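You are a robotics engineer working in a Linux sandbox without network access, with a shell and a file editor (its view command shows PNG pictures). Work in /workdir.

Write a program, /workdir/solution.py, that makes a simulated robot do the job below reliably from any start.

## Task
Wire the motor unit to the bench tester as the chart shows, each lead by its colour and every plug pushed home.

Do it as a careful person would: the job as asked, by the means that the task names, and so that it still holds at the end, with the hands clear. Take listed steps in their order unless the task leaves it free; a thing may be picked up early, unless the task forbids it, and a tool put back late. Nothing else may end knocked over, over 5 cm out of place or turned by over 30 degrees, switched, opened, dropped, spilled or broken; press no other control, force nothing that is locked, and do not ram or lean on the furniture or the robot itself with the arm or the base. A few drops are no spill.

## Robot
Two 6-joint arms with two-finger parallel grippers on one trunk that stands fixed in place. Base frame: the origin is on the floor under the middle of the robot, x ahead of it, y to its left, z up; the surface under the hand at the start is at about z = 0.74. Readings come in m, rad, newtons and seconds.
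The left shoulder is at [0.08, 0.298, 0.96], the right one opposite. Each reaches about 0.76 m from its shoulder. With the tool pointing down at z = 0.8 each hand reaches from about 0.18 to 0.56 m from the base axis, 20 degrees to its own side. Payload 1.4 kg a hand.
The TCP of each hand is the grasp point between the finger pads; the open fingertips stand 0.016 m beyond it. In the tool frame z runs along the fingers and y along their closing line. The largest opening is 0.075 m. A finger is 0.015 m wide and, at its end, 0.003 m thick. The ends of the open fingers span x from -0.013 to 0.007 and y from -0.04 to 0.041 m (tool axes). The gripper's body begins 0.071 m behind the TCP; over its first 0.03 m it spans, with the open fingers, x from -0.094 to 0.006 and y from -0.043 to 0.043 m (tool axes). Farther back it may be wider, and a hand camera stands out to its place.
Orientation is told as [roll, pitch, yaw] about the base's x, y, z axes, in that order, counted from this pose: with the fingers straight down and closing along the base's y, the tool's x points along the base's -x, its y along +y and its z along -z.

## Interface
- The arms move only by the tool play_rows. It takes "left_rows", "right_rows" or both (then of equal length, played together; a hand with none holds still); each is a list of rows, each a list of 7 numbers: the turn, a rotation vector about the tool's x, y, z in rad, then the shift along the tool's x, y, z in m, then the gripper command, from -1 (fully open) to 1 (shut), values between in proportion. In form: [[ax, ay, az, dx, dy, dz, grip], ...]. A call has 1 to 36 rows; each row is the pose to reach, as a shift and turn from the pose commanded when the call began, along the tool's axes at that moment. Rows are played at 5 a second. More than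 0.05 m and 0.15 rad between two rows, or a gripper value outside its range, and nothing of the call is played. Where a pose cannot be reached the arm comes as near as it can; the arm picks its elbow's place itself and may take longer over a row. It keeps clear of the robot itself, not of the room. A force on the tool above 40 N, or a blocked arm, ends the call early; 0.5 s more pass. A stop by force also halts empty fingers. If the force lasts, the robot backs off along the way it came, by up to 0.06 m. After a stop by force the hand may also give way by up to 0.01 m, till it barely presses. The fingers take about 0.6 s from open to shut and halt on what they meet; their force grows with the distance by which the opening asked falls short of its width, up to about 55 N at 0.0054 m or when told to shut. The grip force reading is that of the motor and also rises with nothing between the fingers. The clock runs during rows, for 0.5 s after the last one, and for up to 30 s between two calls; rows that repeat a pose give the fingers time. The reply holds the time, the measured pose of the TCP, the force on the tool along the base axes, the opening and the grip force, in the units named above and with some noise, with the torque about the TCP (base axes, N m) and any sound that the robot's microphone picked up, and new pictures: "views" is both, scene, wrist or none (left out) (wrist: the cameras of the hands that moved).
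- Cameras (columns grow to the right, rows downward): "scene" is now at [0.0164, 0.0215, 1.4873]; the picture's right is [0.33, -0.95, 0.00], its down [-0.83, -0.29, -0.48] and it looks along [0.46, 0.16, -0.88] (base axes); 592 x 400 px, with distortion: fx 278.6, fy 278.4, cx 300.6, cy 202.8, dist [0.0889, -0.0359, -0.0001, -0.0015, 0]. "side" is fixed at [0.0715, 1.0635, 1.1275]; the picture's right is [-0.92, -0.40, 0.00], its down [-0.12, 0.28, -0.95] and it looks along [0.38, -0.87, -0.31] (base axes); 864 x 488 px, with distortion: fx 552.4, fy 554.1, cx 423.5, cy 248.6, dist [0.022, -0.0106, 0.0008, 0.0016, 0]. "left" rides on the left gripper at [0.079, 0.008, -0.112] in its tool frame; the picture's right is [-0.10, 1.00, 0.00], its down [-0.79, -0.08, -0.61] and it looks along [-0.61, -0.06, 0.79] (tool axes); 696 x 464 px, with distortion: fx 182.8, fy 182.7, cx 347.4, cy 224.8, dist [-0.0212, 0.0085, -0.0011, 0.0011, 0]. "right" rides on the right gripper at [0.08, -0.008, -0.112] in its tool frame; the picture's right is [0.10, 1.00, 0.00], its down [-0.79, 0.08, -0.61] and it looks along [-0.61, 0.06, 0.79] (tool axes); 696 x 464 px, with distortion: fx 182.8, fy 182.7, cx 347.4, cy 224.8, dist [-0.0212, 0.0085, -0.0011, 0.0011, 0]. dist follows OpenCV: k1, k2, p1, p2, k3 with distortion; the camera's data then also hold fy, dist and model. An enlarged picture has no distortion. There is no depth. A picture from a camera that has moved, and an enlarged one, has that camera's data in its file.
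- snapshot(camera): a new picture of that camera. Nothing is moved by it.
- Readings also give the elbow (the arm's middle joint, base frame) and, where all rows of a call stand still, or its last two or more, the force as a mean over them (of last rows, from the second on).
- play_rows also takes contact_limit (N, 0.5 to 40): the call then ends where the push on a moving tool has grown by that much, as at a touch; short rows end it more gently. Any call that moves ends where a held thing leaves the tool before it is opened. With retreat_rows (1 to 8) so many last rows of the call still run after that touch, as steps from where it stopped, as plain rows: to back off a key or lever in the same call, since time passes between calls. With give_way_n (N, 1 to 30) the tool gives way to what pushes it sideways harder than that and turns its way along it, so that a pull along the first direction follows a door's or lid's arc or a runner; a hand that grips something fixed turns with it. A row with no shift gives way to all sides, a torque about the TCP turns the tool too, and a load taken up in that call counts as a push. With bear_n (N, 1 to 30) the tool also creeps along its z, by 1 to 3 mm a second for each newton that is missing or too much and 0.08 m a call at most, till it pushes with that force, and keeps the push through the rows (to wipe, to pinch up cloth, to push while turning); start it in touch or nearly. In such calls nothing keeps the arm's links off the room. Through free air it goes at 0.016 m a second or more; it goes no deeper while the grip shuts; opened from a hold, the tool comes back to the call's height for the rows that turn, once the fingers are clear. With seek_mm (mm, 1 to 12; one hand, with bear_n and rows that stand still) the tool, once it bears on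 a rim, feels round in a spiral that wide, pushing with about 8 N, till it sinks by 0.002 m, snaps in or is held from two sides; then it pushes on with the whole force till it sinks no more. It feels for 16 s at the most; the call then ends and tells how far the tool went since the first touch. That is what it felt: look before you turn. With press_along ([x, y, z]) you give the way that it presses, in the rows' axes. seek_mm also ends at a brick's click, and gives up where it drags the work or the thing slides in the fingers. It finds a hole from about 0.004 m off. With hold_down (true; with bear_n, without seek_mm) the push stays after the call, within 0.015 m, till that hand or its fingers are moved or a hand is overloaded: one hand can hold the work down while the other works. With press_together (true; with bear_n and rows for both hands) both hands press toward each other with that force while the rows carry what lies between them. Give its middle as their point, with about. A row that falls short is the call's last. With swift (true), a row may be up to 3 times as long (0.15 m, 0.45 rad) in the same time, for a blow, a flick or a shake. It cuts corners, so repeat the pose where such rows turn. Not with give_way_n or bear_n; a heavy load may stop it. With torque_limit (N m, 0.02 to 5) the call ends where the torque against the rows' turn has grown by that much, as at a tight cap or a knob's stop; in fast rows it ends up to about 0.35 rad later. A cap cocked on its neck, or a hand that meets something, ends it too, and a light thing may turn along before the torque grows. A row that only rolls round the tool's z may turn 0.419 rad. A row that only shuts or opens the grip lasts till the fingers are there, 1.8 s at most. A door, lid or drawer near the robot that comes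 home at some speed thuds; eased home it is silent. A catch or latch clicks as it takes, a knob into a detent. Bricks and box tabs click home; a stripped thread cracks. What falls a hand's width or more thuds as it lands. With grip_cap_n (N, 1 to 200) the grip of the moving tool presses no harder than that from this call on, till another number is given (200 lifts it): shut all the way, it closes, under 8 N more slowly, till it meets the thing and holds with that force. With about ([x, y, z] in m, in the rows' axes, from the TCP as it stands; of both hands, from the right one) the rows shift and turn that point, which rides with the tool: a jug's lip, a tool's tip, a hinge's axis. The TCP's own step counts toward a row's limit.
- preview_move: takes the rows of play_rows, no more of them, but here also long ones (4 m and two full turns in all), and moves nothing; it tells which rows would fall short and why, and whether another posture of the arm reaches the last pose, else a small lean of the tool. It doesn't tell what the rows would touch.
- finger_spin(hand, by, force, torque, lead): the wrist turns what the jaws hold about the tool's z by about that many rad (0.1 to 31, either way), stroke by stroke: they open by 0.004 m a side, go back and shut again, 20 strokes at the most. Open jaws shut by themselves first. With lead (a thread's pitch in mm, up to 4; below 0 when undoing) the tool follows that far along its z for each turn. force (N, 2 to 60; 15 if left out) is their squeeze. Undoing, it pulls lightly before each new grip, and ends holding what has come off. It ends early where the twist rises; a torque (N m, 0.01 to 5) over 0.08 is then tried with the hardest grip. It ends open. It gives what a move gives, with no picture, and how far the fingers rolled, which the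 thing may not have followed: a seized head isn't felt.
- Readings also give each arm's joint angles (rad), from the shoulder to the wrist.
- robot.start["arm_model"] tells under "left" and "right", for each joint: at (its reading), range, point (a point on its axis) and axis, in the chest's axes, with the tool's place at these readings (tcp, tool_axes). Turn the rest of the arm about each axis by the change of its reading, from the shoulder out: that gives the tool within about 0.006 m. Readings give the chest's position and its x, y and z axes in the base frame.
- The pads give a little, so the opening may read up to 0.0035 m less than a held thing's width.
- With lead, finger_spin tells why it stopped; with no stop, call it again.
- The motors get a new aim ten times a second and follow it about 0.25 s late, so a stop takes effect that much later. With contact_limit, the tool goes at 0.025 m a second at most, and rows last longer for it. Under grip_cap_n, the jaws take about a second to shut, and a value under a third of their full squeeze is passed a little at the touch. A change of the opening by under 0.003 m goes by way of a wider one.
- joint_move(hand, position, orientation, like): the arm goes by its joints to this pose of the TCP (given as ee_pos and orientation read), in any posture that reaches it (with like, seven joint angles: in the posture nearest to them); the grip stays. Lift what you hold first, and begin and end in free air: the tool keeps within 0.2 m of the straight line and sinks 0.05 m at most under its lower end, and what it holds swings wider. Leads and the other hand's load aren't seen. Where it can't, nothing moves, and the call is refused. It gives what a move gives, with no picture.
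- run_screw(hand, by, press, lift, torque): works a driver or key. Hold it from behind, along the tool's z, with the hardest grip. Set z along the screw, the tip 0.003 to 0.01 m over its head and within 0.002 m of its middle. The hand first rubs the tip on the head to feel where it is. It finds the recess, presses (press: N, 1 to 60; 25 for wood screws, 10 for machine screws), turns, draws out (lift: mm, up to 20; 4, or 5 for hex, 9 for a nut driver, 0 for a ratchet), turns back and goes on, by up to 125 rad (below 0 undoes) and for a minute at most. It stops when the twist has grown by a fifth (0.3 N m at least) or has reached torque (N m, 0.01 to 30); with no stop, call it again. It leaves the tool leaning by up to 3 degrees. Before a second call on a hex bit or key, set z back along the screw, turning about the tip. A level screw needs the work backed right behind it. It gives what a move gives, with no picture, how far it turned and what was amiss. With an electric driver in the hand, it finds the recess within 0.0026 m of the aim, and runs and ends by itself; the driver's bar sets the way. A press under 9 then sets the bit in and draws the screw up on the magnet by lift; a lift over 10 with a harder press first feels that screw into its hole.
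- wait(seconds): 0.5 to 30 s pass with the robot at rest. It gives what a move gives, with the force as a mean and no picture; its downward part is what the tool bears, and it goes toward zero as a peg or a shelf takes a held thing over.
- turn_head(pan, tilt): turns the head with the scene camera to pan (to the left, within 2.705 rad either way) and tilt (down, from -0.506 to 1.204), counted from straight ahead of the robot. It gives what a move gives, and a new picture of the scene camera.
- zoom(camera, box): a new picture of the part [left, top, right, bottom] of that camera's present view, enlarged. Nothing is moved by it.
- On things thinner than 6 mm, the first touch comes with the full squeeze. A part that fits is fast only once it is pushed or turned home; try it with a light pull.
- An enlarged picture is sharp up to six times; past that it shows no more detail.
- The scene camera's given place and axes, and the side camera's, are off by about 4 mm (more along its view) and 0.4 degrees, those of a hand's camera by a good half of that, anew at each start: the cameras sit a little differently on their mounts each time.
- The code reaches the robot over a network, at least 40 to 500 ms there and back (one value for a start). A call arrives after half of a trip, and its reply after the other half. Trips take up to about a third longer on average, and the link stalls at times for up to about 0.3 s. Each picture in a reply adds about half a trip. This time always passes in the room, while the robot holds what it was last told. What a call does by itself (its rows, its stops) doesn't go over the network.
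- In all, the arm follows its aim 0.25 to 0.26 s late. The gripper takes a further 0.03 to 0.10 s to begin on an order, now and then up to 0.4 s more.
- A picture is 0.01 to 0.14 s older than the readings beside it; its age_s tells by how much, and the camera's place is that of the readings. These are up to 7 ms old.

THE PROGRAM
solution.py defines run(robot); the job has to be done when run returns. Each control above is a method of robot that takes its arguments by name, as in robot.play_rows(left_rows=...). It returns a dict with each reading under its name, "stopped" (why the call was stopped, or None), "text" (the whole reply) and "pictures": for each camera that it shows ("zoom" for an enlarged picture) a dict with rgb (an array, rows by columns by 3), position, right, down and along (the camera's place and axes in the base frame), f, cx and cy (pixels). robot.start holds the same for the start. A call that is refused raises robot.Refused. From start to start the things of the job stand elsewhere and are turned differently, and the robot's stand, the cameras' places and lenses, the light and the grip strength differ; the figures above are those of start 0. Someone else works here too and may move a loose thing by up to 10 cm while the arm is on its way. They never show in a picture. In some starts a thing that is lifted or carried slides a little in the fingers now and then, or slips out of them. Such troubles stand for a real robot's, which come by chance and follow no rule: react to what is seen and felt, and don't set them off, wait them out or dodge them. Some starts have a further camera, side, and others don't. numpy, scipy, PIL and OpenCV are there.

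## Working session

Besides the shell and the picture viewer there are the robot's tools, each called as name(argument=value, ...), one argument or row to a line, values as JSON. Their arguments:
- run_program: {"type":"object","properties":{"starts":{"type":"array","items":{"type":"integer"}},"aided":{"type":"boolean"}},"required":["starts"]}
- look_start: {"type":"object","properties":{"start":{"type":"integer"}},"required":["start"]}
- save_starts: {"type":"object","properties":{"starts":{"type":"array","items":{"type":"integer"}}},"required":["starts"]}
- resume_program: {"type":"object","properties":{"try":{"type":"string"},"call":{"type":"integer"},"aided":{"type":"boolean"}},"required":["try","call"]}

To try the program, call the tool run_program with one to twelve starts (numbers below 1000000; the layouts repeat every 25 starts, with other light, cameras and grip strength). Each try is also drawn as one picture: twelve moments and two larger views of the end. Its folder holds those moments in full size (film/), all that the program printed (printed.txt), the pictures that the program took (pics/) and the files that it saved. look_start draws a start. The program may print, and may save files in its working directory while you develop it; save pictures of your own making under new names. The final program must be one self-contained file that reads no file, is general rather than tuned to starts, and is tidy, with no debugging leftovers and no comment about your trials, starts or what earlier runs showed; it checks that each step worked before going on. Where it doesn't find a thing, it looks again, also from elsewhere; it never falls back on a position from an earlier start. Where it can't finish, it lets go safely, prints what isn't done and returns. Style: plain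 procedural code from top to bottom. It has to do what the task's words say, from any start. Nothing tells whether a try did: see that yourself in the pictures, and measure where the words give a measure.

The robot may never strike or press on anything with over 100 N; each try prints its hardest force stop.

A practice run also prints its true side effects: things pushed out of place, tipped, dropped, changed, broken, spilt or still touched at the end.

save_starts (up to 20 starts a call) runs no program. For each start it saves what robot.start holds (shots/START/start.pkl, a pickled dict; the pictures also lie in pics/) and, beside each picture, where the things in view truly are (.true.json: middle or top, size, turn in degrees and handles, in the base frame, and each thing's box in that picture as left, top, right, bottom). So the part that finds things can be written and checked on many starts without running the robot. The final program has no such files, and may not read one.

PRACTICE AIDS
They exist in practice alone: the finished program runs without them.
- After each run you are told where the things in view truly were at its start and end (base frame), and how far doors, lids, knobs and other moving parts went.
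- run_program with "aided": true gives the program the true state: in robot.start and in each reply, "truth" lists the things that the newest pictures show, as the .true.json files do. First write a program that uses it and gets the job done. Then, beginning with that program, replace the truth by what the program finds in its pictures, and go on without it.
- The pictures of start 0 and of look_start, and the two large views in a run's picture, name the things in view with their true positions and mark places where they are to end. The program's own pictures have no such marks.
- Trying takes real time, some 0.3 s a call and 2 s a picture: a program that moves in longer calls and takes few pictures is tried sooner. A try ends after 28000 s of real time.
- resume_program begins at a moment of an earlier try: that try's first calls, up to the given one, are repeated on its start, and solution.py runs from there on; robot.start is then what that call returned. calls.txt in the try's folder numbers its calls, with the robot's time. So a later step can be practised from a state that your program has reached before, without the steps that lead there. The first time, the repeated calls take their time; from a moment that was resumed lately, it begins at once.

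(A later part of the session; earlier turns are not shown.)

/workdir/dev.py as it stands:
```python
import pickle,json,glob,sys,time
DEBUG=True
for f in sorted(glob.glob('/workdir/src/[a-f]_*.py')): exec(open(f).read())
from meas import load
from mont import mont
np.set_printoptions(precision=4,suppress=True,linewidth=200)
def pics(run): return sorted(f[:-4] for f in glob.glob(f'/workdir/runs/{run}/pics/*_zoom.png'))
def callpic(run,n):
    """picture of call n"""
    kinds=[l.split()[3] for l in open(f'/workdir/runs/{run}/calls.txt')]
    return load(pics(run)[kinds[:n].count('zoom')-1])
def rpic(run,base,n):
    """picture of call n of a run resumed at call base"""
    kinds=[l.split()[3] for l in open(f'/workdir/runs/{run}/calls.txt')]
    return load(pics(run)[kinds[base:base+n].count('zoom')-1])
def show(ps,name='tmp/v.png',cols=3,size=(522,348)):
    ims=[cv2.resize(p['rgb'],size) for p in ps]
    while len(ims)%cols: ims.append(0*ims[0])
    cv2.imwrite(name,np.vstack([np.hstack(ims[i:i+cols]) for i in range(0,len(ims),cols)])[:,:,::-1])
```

run_program(
  starts=[11000,11002,11005,11007,11009,11012,11014,11016,11017,11019,11021,11024],
)

```text
start 11000: the program ran to its end; ended at 386 s after 236 calls; force stops 0; side effects: none; picture: runs/056_start11000/film.png
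truly, at the start (base frame, m): red lead middle [0.404, 0.22, 0.743]; red plug middle [0.433, 0.593, 0.747], turned -28.0 degrees; red plug middle [0.433, -0.153, 0.747], turned -152.0 degrees; blue lead middle [0.304, 0.255, 0.743]; blue plug middle [0.341, 0.627, 0.747], turned -29.0 degrees; blue plug middle [0.325, -0.119, 0.747], turned -152.0 degrees; yellow lead middle [0.45, 0.22, 0.743]; yellow plug middle [0.479, 0.593, 0.747], turned -28.0 degrees; yellow plug middle [0.479, -0.153, 0.747], turned -152.0 degrees; green lead middle [0.324, 0.19, 0.743]; green plug middle [0.372, 0.562, 0.747], turned -31.0 degrees; green plug middle [0.336, -0.184, 0.747], turned -155.0 degrees
truly, at the end (base frame, m): red lead middle [0.391, 0.238, 0.754]; red plug middle [0.502, 0.532, 0.782], turned -90.0 degrees; red plug middle [0.502, -0.044, 0.782], turned -90.0 degrees; blue lead middle [0.343, 0.241, 0.754]; blue plug middle [0.502, 0.484, 0.782], turned -90.0 degrees; blue plug middle [0.502, 0.052, 0.782], turned -90.0 degrees; yellow lead middle [0.378, 0.167, 0.753]; yellow plug middle [0.502, 0.436, 0.782], turned -90.0 degrees; yellow plug middle [0.502, -0.092, 0.782], turned -90.0 degrees; green lead middle [0.325, 0.191, 0.753]; green plug middle [0.502, 0.388, 0.782], turned -90.0 degrees; green plug middle [0.502, 0.004, 0.782], turned -90.0 degrees; outlet guard middle [0.355, 0.82, 0.77], turned -90.0 degrees
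All four leads are wired as the chart shows.

start 11002: the program ran to its end; ended at 564 s after 390 calls; force stops 1, the hardest at 40 N; side effects: none; picture: runs/056_start11002/film.png
truly, at the start (base frame, m): red lead middle [0.354, 0.17, 0.743]; red plug middle [0.383, 0.543, 0.747], turned -28.0 degrees; red plug middle [0.383, -0.203, 0.747], turned -152.0 degrees; blue lead middle [0.219, 0.189, 0.743]; blue plug middle [0.25, 0.562, 0.747], turned -28.0 degrees; blue plug middle [0.245, -0.184, 0.747], turned -152.0 degrees; yellow lead middle [0.4, 0.17, 0.743]; yellow plug middle [0.429, 0.543, 0.747], turned -28.0 degrees; yellow plug middle [0.429, -0.203, 0.747], turned -152.0 degrees; green lead middle [0.277, 0.155, 0.743]; green plug middle [0.306, 0.529, 0.747], turned -28.0 degrees; green plug middle [0.308, -0.218, 0.747], turned -152.0 degrees
truly, at the end (base frame, m): red lead middle [0.341, 0.186, 0.755]; red plug middle [0.452, 0.481, 0.782], turned -89.0 degrees; red plug middle [0.451, -0.094, 0.783], turned -89.0 degrees; blue lead middle [0.297, 0.181, 0.755]; blue plug middle [0.452, 0.434, 0.782], turned -89.0 degrees; blue plug middle [0.451, 0.001, 0.783], turned -88.0 degrees; yellow lead middle [0.327, 0.116, 0.754]; yellow plug middle [0.452, 0.386, 0.782], turned -90.0 degrees; yellow plug middle [0.451, -0.142, 0.782], turned -91.0 degrees; green lead middle [0.275, 0.141, 0.754]; green plug middle [0.452, 0.338, 0.782], turned -90.0 degrees; green plug middle [0.452, -0.046, 0.782], turned -89.0 degrees; outlet guard middle [0.305, 0.77, 0.77], turned -90.0 degrees; new impeller middle [0.43, 0.74, 0.752], turned -80.0 degrees
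All four leads are wired as the chart shows.

start 11005: the program ran to its end; ended at 444 s after 253 calls; force stops 0; side effects: none; picture: runs/056_start11005/film.png
truly, at the start (base frame, m): red lead middle [0.454, 0.02, 0.743]; red plug middle [0.483, 0.393, 0.747], turned -28.0 degrees; red plug middle [0.483, -0.353, 0.747], turned -152.0 degrees; blue lead middle [0.352, -0.04, 0.743]; blue plug middle [0.36, 0.334, 0.747], turned -25.0 degrees; blue plug middle [0.401, -0.411, 0.747], turned -149.0 degrees; yellow lead middle [0.5, 0.02, 0.743]; yellow plug middle [0.529, 0.393, 0.747], turned -28.0 degrees; yellow plug middle [0.529, -0.354, 0.747], turned -152.0 degrees; green lead middle [0.394, 0.044, 0.743]; green plug middle [0.422, 0.417, 0.747], turned -28.0 degrees; green plug middle [0.424, -0.329, 0.747], turned -152.0 degrees
truly, at the end (base frame, m): red lead middle [0.441, 0.036, 0.753]; red plug middle [0.552, 0.332, 0.782], turned -89.0 degrees; red plug middle [0.552, -0.244, 0.782], turned -90.0 degrees; blue lead middle [0.387, 0.051, 0.756]; blue plug middle [0.552, 0.284, 0.782], turned -90.0 degrees; blue plug middle [0.551, -0.148, 0.782], turned -89.0 degrees; yellow lead middle [0.427, -0.027, 0.754]; yellow plug middle [0.552, 0.236, 0.782], turned -90.0 degrees; yellow plug middle [0.551, -0.292, 0.782], turned -91.0 degrees; green lead middle [0.383, 0.007, 0.754]; green plug middle [0.552, 0.188, 0.782], turned -91.0 degrees; green plug middle [0.551, -0.197, 0.782], turned -89.0 degrees; outlet guard middle [0.405, 0.62, 0.77], turned -90.0 degrees
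All four leads are wired as the chart shows.

start 11007: the program ran to its end; ended at 460 s after 246 calls; force stops 0; side effects: none; picture: runs/056_start11007/film.png
truly, at the start (base frame, m): red lead middle [0.404, 0.12, 0.743]; red plug middle [0.433, 0.493, 0.747], turned -28.0 degrees; red plug middle [0.433, -0.253, 0.747], turned -152.0 degrees; blue lead middle [0.289, 0.149, 0.743]; blue plug middle [0.336, 0.52, 0.747], turned -31.0 degrees; blue plug middle [0.301, -0.226, 0.747], turned -155.0 degrees; yellow lead middle [0.45, 0.12, 0.743]; yellow plug middle [0.479, 0.493, 0.747], turned -28.0 degrees; yellow plug middle [0.479, -0.253, 0.747], turned -152.0 degrees; green lead middle [0.358, 0.12, 0.743]; green plug middle [0.387, 0.493, 0.747], turned -28.0 degrees; green plug middle [0.387, -0.253, 0.747], turned -152.0 degrees
truly, at the end (base frame, m): red lead middle [0.382, 0.138, 0.754]; red plug middle [0.502, 0.431, 0.782], turned -89.0 degrees; red plug middle [0.502, -0.144, 0.782], turned -90.0 degrees; blue lead middle [0.342, 0.142, 0.755]; blue plug middle [0.502, 0.384, 0.782], turned -90.0 degrees; blue plug middle [0.502, -0.048, 0.782], turned -89.0 degrees; yellow lead middle [0.384, 0.065, 0.753]; yellow plug middle [0.502, 0.336, 0.782], turned -90.0 degrees; yellow plug middle [0.502, -0.192, 0.782], turned -91.0 degrees; green lead middle [0.332, 0.124, 0.754]; green plug middle [0.502, 0.288, 0.782], turned -91.0 degrees; green plug middle [0.502, -0.096, 0.782], turned -89.0 degrees; outlet guard middle [0.355, 0.72, 0.77], turned -90.0 degrees
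All four leads are wired as the chart shows.

start 11009: the program ran to its end; ended at 447 s after 235 calls; force stops 0; side effects: none; picture: runs/056_start11009/film.png
truly, at the start (base frame, m): red lead middle [0.404, 0.17, 0.743]; red plug middle [0.433, 0.543, 0.747], turned -28.0 degrees; red plug middle [0.433, -0.203, 0.747], turned -152.0 degrees; blue lead middle [0.293, 0.192, 0.743]; blue plug middle [0.329, 0.565, 0.747], turned -29.0 degrees; blue plug middle [0.315, -0.182, 0.747], turned -153.0 degrees; yellow lead middle [0.45, 0.17, 0.743]; yellow plug middle [0.479, 0.543, 0.747], turned -28.0 degrees; yellow plug middle [0.479, -0.203, 0.747], turned -152.0 degrees; green lead middle [0.358, 0.17, 0.743]; green plug middle [0.387, 0.543, 0.747], turned -28.0 degrees; green plug middle [0.387, -0.203, 0.747], turned -152.0 degrees
truly, at the end (base frame, m): red lead middle [0.392, 0.187, 0.754]; red plug middle [0.502, 0.482, 0.782], turned -90.0 degrees; red plug middle [0.502, -0.094, 0.782], turned -89.0 degrees; blue lead middle [0.341, 0.192, 0.754]; blue plug middle [0.502, 0.434, 0.782], turned -90.0 degrees; blue plug middle [0.502, 0.002, 0.782], turned -90.0 degrees; yellow lead middle [0.379, 0.117, 0.753]; yellow plug middle [0.502, 0.386, 0.782], turned -90.0 degrees; yellow plug middle [0.502, -0.142, 0.782], turned -90.0 degrees; green lead middle [0.331, 0.171, 0.753]; green plug middle [0.502, 0.338, 0.782], turned -90.0 degrees; green plug middle [0.502, -0.046, 0.782], turned -90.0 degrees; outlet guard middle [0.355, 0.77, 0.77], turned -90.0 degrees
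All four leads are wired as the chart shows.

start 11012: the program ran to its end; ended at 396 s after 238 calls; force stops 0; side effects: none; picture: runs/056_start11012/film.png
truly, at the start (base frame, m): red lead middle [0.404, 0.07, 0.743]; red plug middle [0.433, 0.443, 0.747], turned -28.0 degrees; red plug middle [0.433, -0.303, 0.747], turned -152.0 degrees; blue lead middle [0.302, 0.056, 0.743]; blue plug middle [0.325, 0.43, 0.747], turned -27.0 degrees; blue plug middle [0.337, -0.317, 0.747], turned -151.0 degrees; yellow lead middle [0.45, 0.07, 0.743]; yellow plug middle [0.479, 0.443, 0.747], turned -28.0 degrees; yellow plug middle [0.479, -0.303, 0.747], turned -152.0 degrees; green lead middle [0.358, 0.07, 0.743]; green plug middle [0.387, 0.443, 0.747], turned -28.0 degrees; green plug middle [0.387, -0.303, 0.747], turned -152.0 degrees
truly, at the end (base frame, m): red lead middle [0.388, 0.086, 0.754]; red plug middle [0.502, 0.382, 0.782], turned -89.0 degrees; red plug middle [0.502, -0.194, 0.782], turned -90.0 degrees; blue lead middle [0.34, 0.093, 0.754]; blue plug middle [0.502, 0.334, 0.782], turned -90.0 degrees; blue plug middle [0.502, -0.098, 0.782], turned -90.0 degrees; yellow lead middle [0.377, 0.02, 0.754]; yellow plug middle [0.502, 0.286, 0.782], turned -90.0 degrees; yellow plug middle [0.502, -0.242, 0.782], turned -91.0 degrees; green lead middle [0.331, 0.073, 0.754]; green plug middle [0.502, 0.238, 0.782], turned -91.0 degrees; green plug middle [0.502, -0.146, 0.782], turned -90.0 degrees; outlet guard middle [0.355, 0.67, 0.77], turned -90.0 degrees
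All four leads are wired as the chart shows.

start 11014: the program ran to its end; ended at 398 s after 265 calls; force stops 0; side effects: none; picture: runs/056_start11014/film.png
truly, at the start (base frame, m): red lead middle [0.354, 0.22, 0.743]; red plug middle [0.383, 0.593, 0.747], turned -28.0 degrees; red plug middle [0.383, -0.153, 0.747], turned -152.0 degrees; blue lead middle [0.224, 0.238, 0.743]; blue plug middle [0.249, 0.612, 0.747], turned -27.0 degrees; blue plug middle [0.257, -0.135, 0.747], turned -151.0 degrees; yellow lead middle [0.4, 0.22, 0.743]; yellow plug middle [0.429, 0.593, 0.747], turned -28.0 degrees; yellow plug middle [0.429, -0.153, 0.747], turned -152.0 degrees; green lead middle [0.296, 0.231, 0.743]; green plug middle [0.331, 0.604, 0.747], turned -29.0 degrees; green plug middle [0.32, -0.143, 0.747], turned -153.0 degrees; outlet guard middle [0.305, 0.82, 0.77], turned -90.0 degrees; new impeller middle [0.43, 0.79, 0.752], turned -80.0 degrees
truly, at the end (base frame, m): red lead middle [0.337, 0.237, 0.754]; red plug middle [0.452, 0.532, 0.782], turned -89.0 degrees; red plug middle [0.452, -0.044, 0.782], turned -90.0 degrees; blue lead middle [0.291, 0.24, 0.755]; blue plug middle [0.452, 0.484, 0.782], turned -90.0 degrees; blue plug middle [0.452, 0.052, 0.782], turned -90.0 degrees; yellow lead middle [0.325, 0.171, 0.753]; yellow plug middle [0.452, 0.436, 0.782], turned -90.0 degrees; yellow plug middle [0.452, -0.092, 0.782], turned -92.0 degrees; green lead middle [0.281, 0.225, 0.754]; green plug middle [0.451, 0.389, 0.782], turned -92.0 degrees; green plug middle [0.452, 0.004, 0.782], turned -90.0 degrees; outlet guard middle [0.305, 0.82, 0.77], turned -90.0 degrees
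All four leads are wired as the chart shows.

start 11016: the program ran to its end; ended at 490 s after 244 calls; force stops 0; side effects: none; picture: runs/056_start11016/film.png
truly, at the start (base frame, m): red lead middle [0.354, 0.07, 0.743]; red plug middle [0.383, 0.443, 0.747], turned -28.0 degrees; red plug middle [0.383, -0.303, 0.747], turned -152.0 degrees; blue lead middle [0.221, 0.025, 0.743]; blue plug middle [0.253, 0.398, 0.747], turned -28.0 degrees; blue plug middle [0.248, -0.348, 0.747], turned -152.0 degrees; yellow lead middle [0.415, 0.11, 0.743]; yellow plug middle [0.459, 0.482, 0.747], turned -30.0 degrees; yellow plug middle [0.428, -0.264, 0.747], turned -154.0 degrees; green lead middle [0.308, 0.07, 0.743]; green plug middle [0.337, 0.443, 0.747], turned -28.0 degrees; green plug middle [0.337, -0.303, 0.747], turned -152.0 degrees; wiring chart middle [0.696, -0.044, 0.891], turned -92.0 degrees
truly, at the end (base frame, m): red lead middle [0.341, 0.087, 0.754]; red plug middle [0.452, 0.382, 0.782], turned -90.0 degrees; red plug middle [0.452, -0.194, 0.782], turned -90.0 degrees; blue lead middle [0.292, 0.091, 0.754]; blue plug middle [0.452, 0.334, 0.782], turned -90.0 degrees; blue plug middle [0.452, -0.098, 0.782], turned -90.0 degrees; yellow lead middle [0.327, 0.018, 0.753]; yellow plug middle [0.452, 0.286, 0.782], turned -90.0 degrees; yellow plug middle [0.452, -0.242, 0.782], turned -90.0 degrees; green lead middle [0.282, 0.075, 0.753]; green plug middle [0.452, 0.238, 0.782], turned -90.0 degrees; green plug middle [0.452, -0.146, 0.782], turned -90.0 degrees; outlet guard middle [0.305, 0.67, 0.77], turned -90.0 degrees; new impeller middle [0.43, 0.64, 0.752], turned -80.0 degrees
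All four leads are wired as the chart shows.

start 11017: the program ran to its end; ended at 378 s after 241 calls; force stops 0; side effects: none; picture: runs/056_start11017/film.png
truly, at the start (base frame, m): red lead middle [0.465, 0.018, 0.743]; red plug middle [0.543, 0.351, 0.748], turned -68.0 degrees; red plug middle [0.48, -0.359, 0.747], turned -166.0 degrees; blue lead middle [0.346, 0.009, 0.743]; blue plug middle [0.365, 0.383, 0.747], turned -26.0 degrees; blue plug middle [0.386, -0.364, 0.747], turned -150.0 degrees; yellow lead middle [0.506, 0.002, 0.743]; yellow plug middle [0.53, 0.376, 0.747], turned -27.0 degrees; yellow plug middle [0.54, -0.371, 0.747], turned -151.0 degrees; green lead middle [0.43, 0.1, 0.743]; green plug middle [0.524, 0.461, 0.747], turned -25.0 degrees; green plug middle [0.415, -0.271, 0.747], turned -164.0 degrees; outlet guard middle [0.405, 0.62, 0.77], turned -90.0 degrees; new impeller middle [0.53, 0.59, 0.752], turned -80.0 degrees
truly, at the end (base frame, m): red lead middle [0.428, 0.035, 0.754]; red plug middle [0.552, 0.332, 0.782], turned -90.0 degrees; red plug middle [0.552, -0.244, 0.782], turned -90.0 degrees; blue lead middle [0.391, 0.037, 0.754]; blue plug middle [0.552, 0.284, 0.782], turned -90.0 degrees; blue plug middle [0.552, -0.148, 0.782], turned -90.0 degrees; yellow lead middle [0.435, -0.037, 0.752]; yellow plug middle [0.552, 0.236, 0.782], turned -90.0 degrees; yellow plug middle [0.552, -0.292, 0.782], turned -89.0 degrees; green lead middle [0.395, 0.009, 0.754]; green plug middle [0.552, 0.188, 0.782], turned -90.0 degrees; green plug middle [0.552, -0.196, 0.782], turned -90.0 degrees; outlet guard middle [0.405, 0.62, 0.77], turned -90.0 degrees
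All four leads are wired as the chart shows.

start 11019: the program ran to its end; ended at 729 s after 434 calls; force stops 0; side effects: none; picture: runs/056_start11019/film.png
truly, at the start (base frame, m): red lead middle [0.404, 0.17, 0.743]; red plug middle [0.433, 0.543, 0.747], turned -28.0 degrees; red plug middle [0.433, -0.203, 0.747], turned -152.0 degrees; blue lead middle [0.289, 0.183, 0.743]; blue plug middle [0.327, 0.556, 0.747], turned -29.0 degrees; blue plug middle [0.309, -0.191, 0.747], turned -153.0 degrees; yellow lead middle [0.45, 0.17, 0.743]; yellow plug middle [0.479, 0.543, 0.747], turned -28.0 degrees; yellow plug middle [0.479, -0.203, 0.747], turned -152.0 degrees; green lead middle [0.358, 0.17, 0.743]; green plug middle [0.387, 0.543, 0.747], turned -28.0 degrees; green plug middle [0.387, -0.203, 0.747], turned -152.0 degrees
truly, at the end (base frame, m): red lead middle [0.384, 0.193, 0.753]; red plug middle [0.502, 0.482, 0.782], turned -91.0 degrees; red plug middle [0.502, -0.094, 0.782], turned -91.0 degrees; blue lead middle [0.34, 0.193, 0.754]; blue plug middle [0.502, 0.434, 0.782], turned -90.0 degrees; blue plug middle [0.502, 0.002, 0.781], turned -91.0 degrees; yellow lead middle [0.376, 0.12, 0.753]; yellow plug middle [0.502, 0.386, 0.782], turned -91.0 degrees; yellow plug middle [0.502, -0.143, 0.782], turned -89.0 degrees; green lead middle [0.329, 0.169, 0.752]; green plug middle [0.502, 0.338, 0.781], turned -91.0 degrees; green plug middle [0.502, -0.046, 0.781], turned -91.0 degrees; outlet guard middle [0.355, 0.77, 0.77], turned -90.0 degrees
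All four leads are wired as the chart shows.

start 11021: the program ran to its end; ended at 428 s after 257 calls; force stops 0; side effects: none; picture: runs/056_start11021/film.png
truly, at the start (base frame, m): red lead middle [0.391, 0.287, 0.743]; red plug middle [0.479, 0.648, 0.747], turned -36.0 degrees; red plug middle [0.353, -0.081, 0.747], turned -161.0 degrees; blue lead middle [0.246, 0.169, 0.743]; blue plug middle [0.273, 0.543, 0.747], turned -28.0 degrees; blue plug middle [0.277, -0.204, 0.747], turned -152.0 degrees; yellow lead middle [0.402, 0.152, 0.743]; yellow plug middle [0.397, 0.525, 0.747], turned -23.0 degrees; yellow plug middle [0.457, -0.216, 0.747], turned -147.0 degrees; green lead middle [0.317, 0.205, 0.743]; green plug middle [0.33, 0.579, 0.747], turned -26.0 degrees; green plug middle [0.363, -0.166, 0.747], turned -150.0 degrees
truly, at the end (base frame, m): red lead middle [0.341, 0.256, 0.753]; red plug middle [0.451, 0.532, 0.783], turned -90.0 degrees; red plug middle [0.452, -0.044, 0.782], turned -90.0 degrees; blue lead middle [0.29, 0.247, 0.754]; blue plug middle [0.452, 0.484, 0.782], turned -90.0 degrees; blue plug middle [0.452, 0.052, 0.782], turned -90.0 degrees; yellow lead middle [0.337, 0.16, 0.753]; yellow plug middle [0.452, 0.436, 0.782], turned -90.0 degrees; yellow plug middle [0.452, -0.092, 0.782], turned -90.0 degrees; green lead middle [0.277, 0.2, 0.752]; green plug middle [0.452, 0.388, 0.782], turned -91.0 degrees; green plug middle [0.452, 0.004, 0.782], turned -90.0 degrees; outlet guard middle [0.305, 0.82, 0.77], turned -90.0 degrees
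All four leads are wired as the chart shows.

start 11024: the program ran to its end; ended at 440 s after 250 calls; force stops 0; side effects: none; picture: runs/056_start11024/film.png
truly, at the start (base frame, m): red lead middle [0.404, 0.12, 0.743]; red plug middle [0.433, 0.493, 0.747], turned -28.0 degrees; red plug middle [0.433, -0.253, 0.747], turned -152.0 degrees; blue lead middle [0.296, 0.113, 0.743]; blue plug middle [0.327, 0.486, 0.747], turned -28.0 degrees; blue plug middle [0.324, -0.26, 0.747], turned -152.0 degrees; yellow lead middle [0.45, 0.12, 0.743]; yellow plug middle [0.479, 0.493, 0.747], turned -28.0 degrees; yellow plug middle [0.479, -0.253, 0.747], turned -152.0 degrees; green lead middle [0.358, 0.12, 0.743]; green plug middle [0.387, 0.493, 0.747], turned -28.0 degrees; green plug middle [0.387, -0.253, 0.747], turned -152.0 degrees
truly, at the end (base frame, m): red lead middle [0.388, 0.136, 0.754]; red plug middle [0.502, 0.432, 0.782], turned -90.0 degrees; red plug middle [0.502, -0.144, 0.782], turned -90.0 degrees; blue lead middle [0.34, 0.144, 0.755]; blue plug middle [0.502, 0.384, 0.782], turned -90.0 degrees; blue plug middle [0.502, -0.048, 0.782], turned -89.0 degrees; yellow lead middle [0.376, 0.071, 0.754]; yellow plug middle [0.502, 0.336, 0.782], turned -90.0 degrees; yellow plug middle [0.501, -0.192, 0.782], turned -90.0 degrees; green lead middle [0.331, 0.124, 0.754]; green plug middle [0.502, 0.288, 0.782], turned -91.0 degrees; green plug middle [0.501, -0.096, 0.783], turned -90.0 degrees; outlet guard middle [0.355, 0.72, 0.77], turned -90.0 degrees
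All four leads are wired as the chart shows.
```

```bash
cd /workdir; python3 chk.py 056; ls runs/056_start11002 runs/056_start11019; cat chk.py
```

```text
056_start11000 Mr   0.5  Mb   0.4  My   0.5  Mg   0.5  Tb   0.6  Tg   0.5  Tr   0.6  Ty   0.6
056_start11002 Mr   0.1  Mb   0.2  My   0.2  Mg   0.2  Tb   0.5  Tg   0.6  Tr   0.6  Ty   0.4
056_start11005 Mr   0.3  Mb   0.5  My   0.6  Mg   0.5  Tb   0.5  Tg   0.5  Tr   0.6  Ty   0.4
056_start11007 Mr   0.3  Mb   0.5  My   0.5  Mg   0.3  Tb   0.6  Tg   0.7  Tr   0.7  Ty   0.6
056_start11009 Mr   0.5  Mb   0.6  My   0.6  Mg   0.5  Tb   0.4  Tg   0.5  Tr   0.6  Ty   0.6
056_start11012 Mr   0.6  Mb   0.6  My   0.6  Mg   0.6  Tb   0.6  Tg   0.7  Tr   0.7  Ty   0.6
056_start11014 Mr   0.6  Mb   0.6  My   0.8  Mg   0.5  Tb   0.5  Tg   0.6  Tr   0.6  Ty   0.3
056_start11016 Mr   0.4  Mb   0.3  My   0.4  Mg   0.5  Tb   0.4  Tg   0.6  Tr   0.5  Ty   0.4
056_start11017 Mr   0.6  Mb   0.6  My   0.5  Mg   0.6  Tb   0.4  Tg   0.4  Tr   0.4  Ty   0.5
056_start11019 Mr   0.6  Mb   0.6  My   0.3  Mg   0.4  Tb   0.0  Tg   0.1  Tr   0.2  Ty   0.1
056_start11021 Mr   0.3  Mb   0.2  My   0.3  Mg   0.2  Tb   0.3  Tg   0.3  Tr   0.1  Ty   0.3
056_start11024 Mr   0.4  Mb   0.3  My   0.5  Mg   0.4  Tb   0.3  Tg   0.6  Tr   0.6  Ty  -0.3
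runs/056_start11002:
calls.txt
film
film.png
pics
printed.txt
solution.py

runs/056_start11019:
calls.txt
film
film.png
pics
printed.txt
solution.py
"""python3 chk.py 046 : the final head check of each try, redone offline"""
exec(open('dev.py').read())
for run in sorted(sum([glob.glob(f'runs/{a}*') for a in sys.argv[1:]],[])):
    run=run.split('/')[-1]; boxes={}; ps=pics(run)
    for f in ps[:8]:
        pic=load(f); rows=socket_rows(pic)
        if rows and pic['f']>1000:
            box=learn_box(pic,rows[0]); boxes['motor unit' if box['shade']<0.75 else 'tester']=box
        if len(boxes)==2: break
    if len(boxes)<2: print(run,'?'); continue
    out=[]
    for name,box in boxes.items():
        best=None
        for f in ps[-2:]:
            pic=load(f); px=project(pic,box['face'][0])
            if abs(px[0]-296)<100: best=pic
        cols=['red','blue','yellow','green'] if name[0]=='m' else ['blue','green','red','yellow']
        face=box['face']; inward=face[1][:,0]
        for k,c in enumerate(cols):
            seat=socket_place(face,k)-(PIN_TIP-PIN_LENGTH)*inward
            centre,axis,fit=fit_plug(best,c,seat,inward,[0.005,0.002,0.0003,0.05,0.03])
            out.append(f'{name[0].upper()}{c[0]} {((centre-seat)@face[1])[0]*1000:5.1f}')
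    print(run,'  '.join(out))
```

View /workdir/runs/056_start11002/film.png

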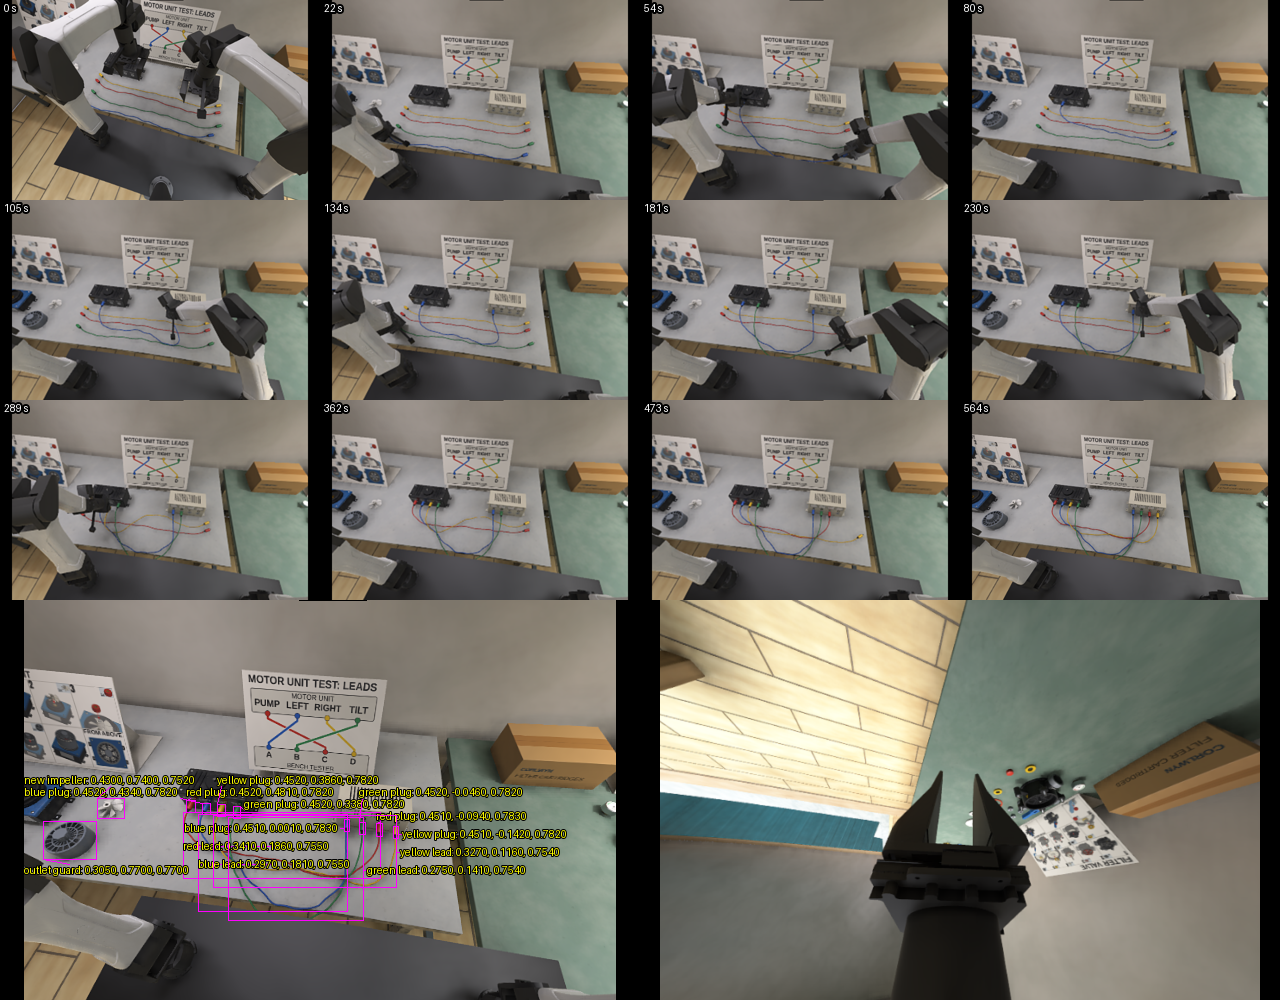

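View /workdir/runs/056_start11019/film.png

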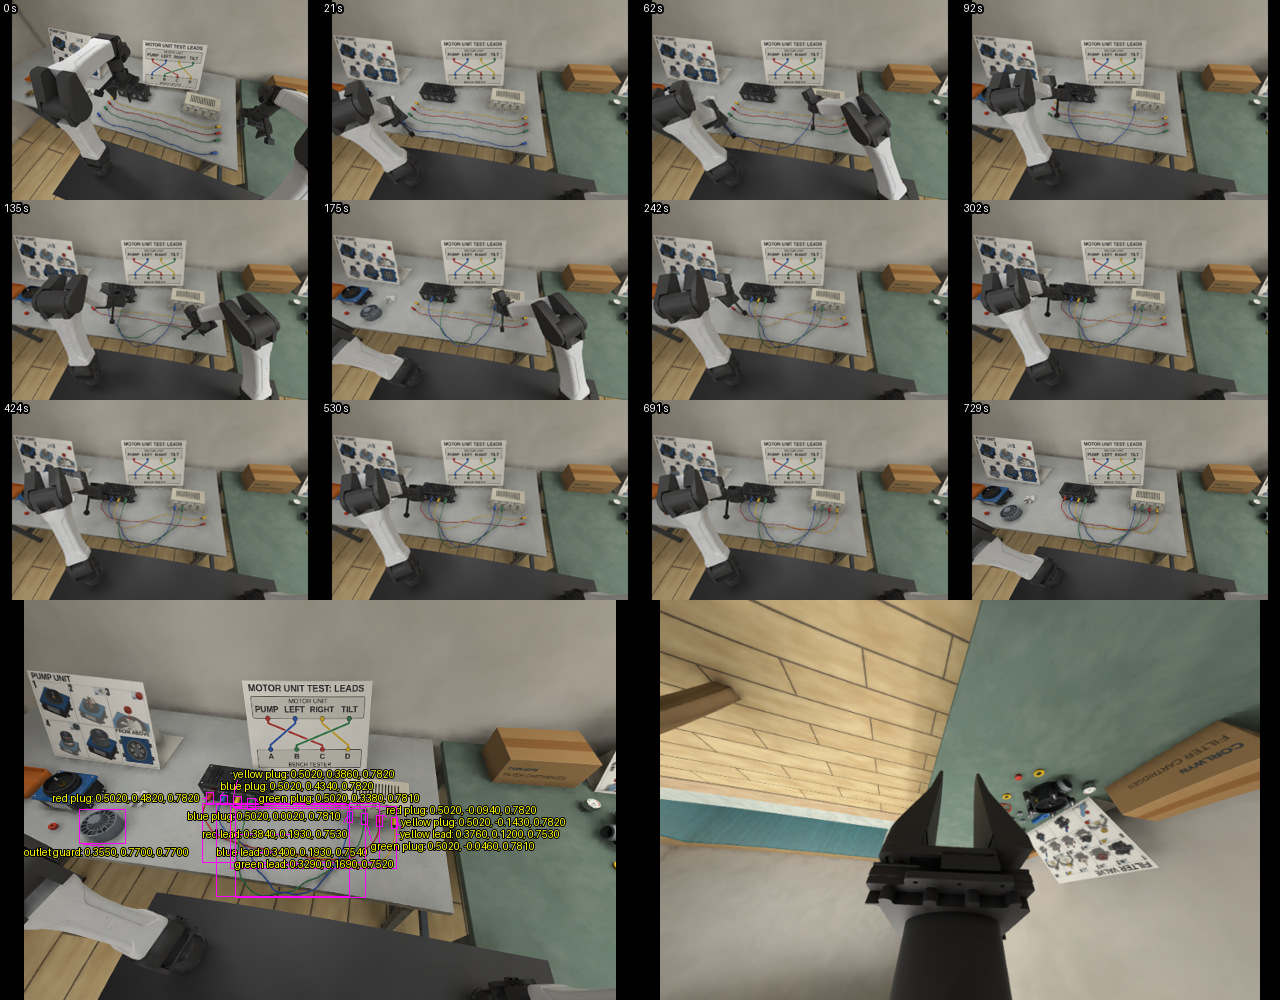

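```bash
cd /workdir; head -5 runs/056_start11002/calls.txt; grep -n -i 'force\|stop\|snap\|thud' runs/056_start11002/calls.txt | head -40; cat runs/056_start11002/printed.txt; ls runs/056_start11002/pics | grep png | tr '\n' ' '
```

```text
1 3.4 s play_rows
2 3.5 s zoom
3 8.0 s play_rows
4 8.0 s zoom
5 9.3 s turn_head
All four leads are wired as the chart shows.
000_left.png 000_right.png 000_scene.png 000_side.png 002_zoom.png 005_zoom.png 006_scene.png 007_zoom.png 008_zoom.png 009_zoom.png 010_zoom.png 011_zoom.png 012_zoom.png 013_zoom.png 014_zoom.png 015_zoom.png 016_zoom.png 024_zoom.png 027_zoom.png 030_zoom.png 032_zoom.png 048_zoom.png 051_zoom.png 054_zoom.png 058_zoom.png 060_zoom.png 062_zoom.png 065_zoom.png 068_zoom.png 085_zoom.png 090_zoom.png 093_zoom.png 096_zoom.png 100_zoom.png 102_zoom.png 104_zoom.png 107_zoom.png 109_zoom.png 118_zoom.png 123_zoom.png 126_zoom.png 129_zoom.png 131_zoom.png 135_zoom.png 139_zoom.png 141_zoom.png 145_zoom.png 147_zoom.png 150_zoom.png 152_zoom.png 154_zoom.png 164_zoom.png 166_zoom.png 168_zoom.png 171_zoom.png 173_zoom.png 175_zoom.png 177_zoom.png 180_zoom.png 182_zoom.png 184_zoom.png 189_zoom.png 191_zoom.png 193_zoom.png 195_zoom.png 197_zoom.png 199_zoom.png 202_zoom.png 204_zoom.png 206_zoom.png 208_zoom.png 213_zoom.png 215_zoom.png 217_zoom.png 219_zoom.png 221_zoom.png 224_zoom.png 226_zoom.png 233_zoom.png 237_zoom.png 240_zoom.png 242_zoom.png 246_zoom.png 248_zoom.png 250_zoom.png 252_zoom.png 260_zoom.png 264_zoom.png 267_zoom.png 270_zoom.png 273_zoom.png 275_zoom.png 277_zoom.png 279_zoom.png 281_zoom.png 284_zoom.png 286_zoom.png 288_zoom.png 296_zoom.png 300_zoom.png 303_zoom.png 305_zoom.png 308_zoom.png 311_zoom.png 318_zoom.png 323_zoom.png 326_zoom.png 328_zoom.png 331_zoom.png 333_zoom.png 335_zoom.png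 337_zoom.png 340_zoom.png 342_zoom.png 344_zoom.png 351_zoom.png 356_zoom.png 359_zoom.png 361_zoom.png 370_zoom.png 374_zoom.png 377_zoom.png 379_zoom.png 382_zoom.png 384_zoom.png 386_zoom.png 388_zoom.png 391_zoom.png 393_zoom.png 395_zoom.png 397_zoom.png 399_zoom.png 401_zoom.png 403_zoom.png 405_zoom.png 413_zoom.png 414_zoom.png 417_zoom.png 419_zoom.png 421_zoom.png 423_zoom.png 425_zoom.png 427_zoom.png 434_zoom.png 435_zoom.png 
```

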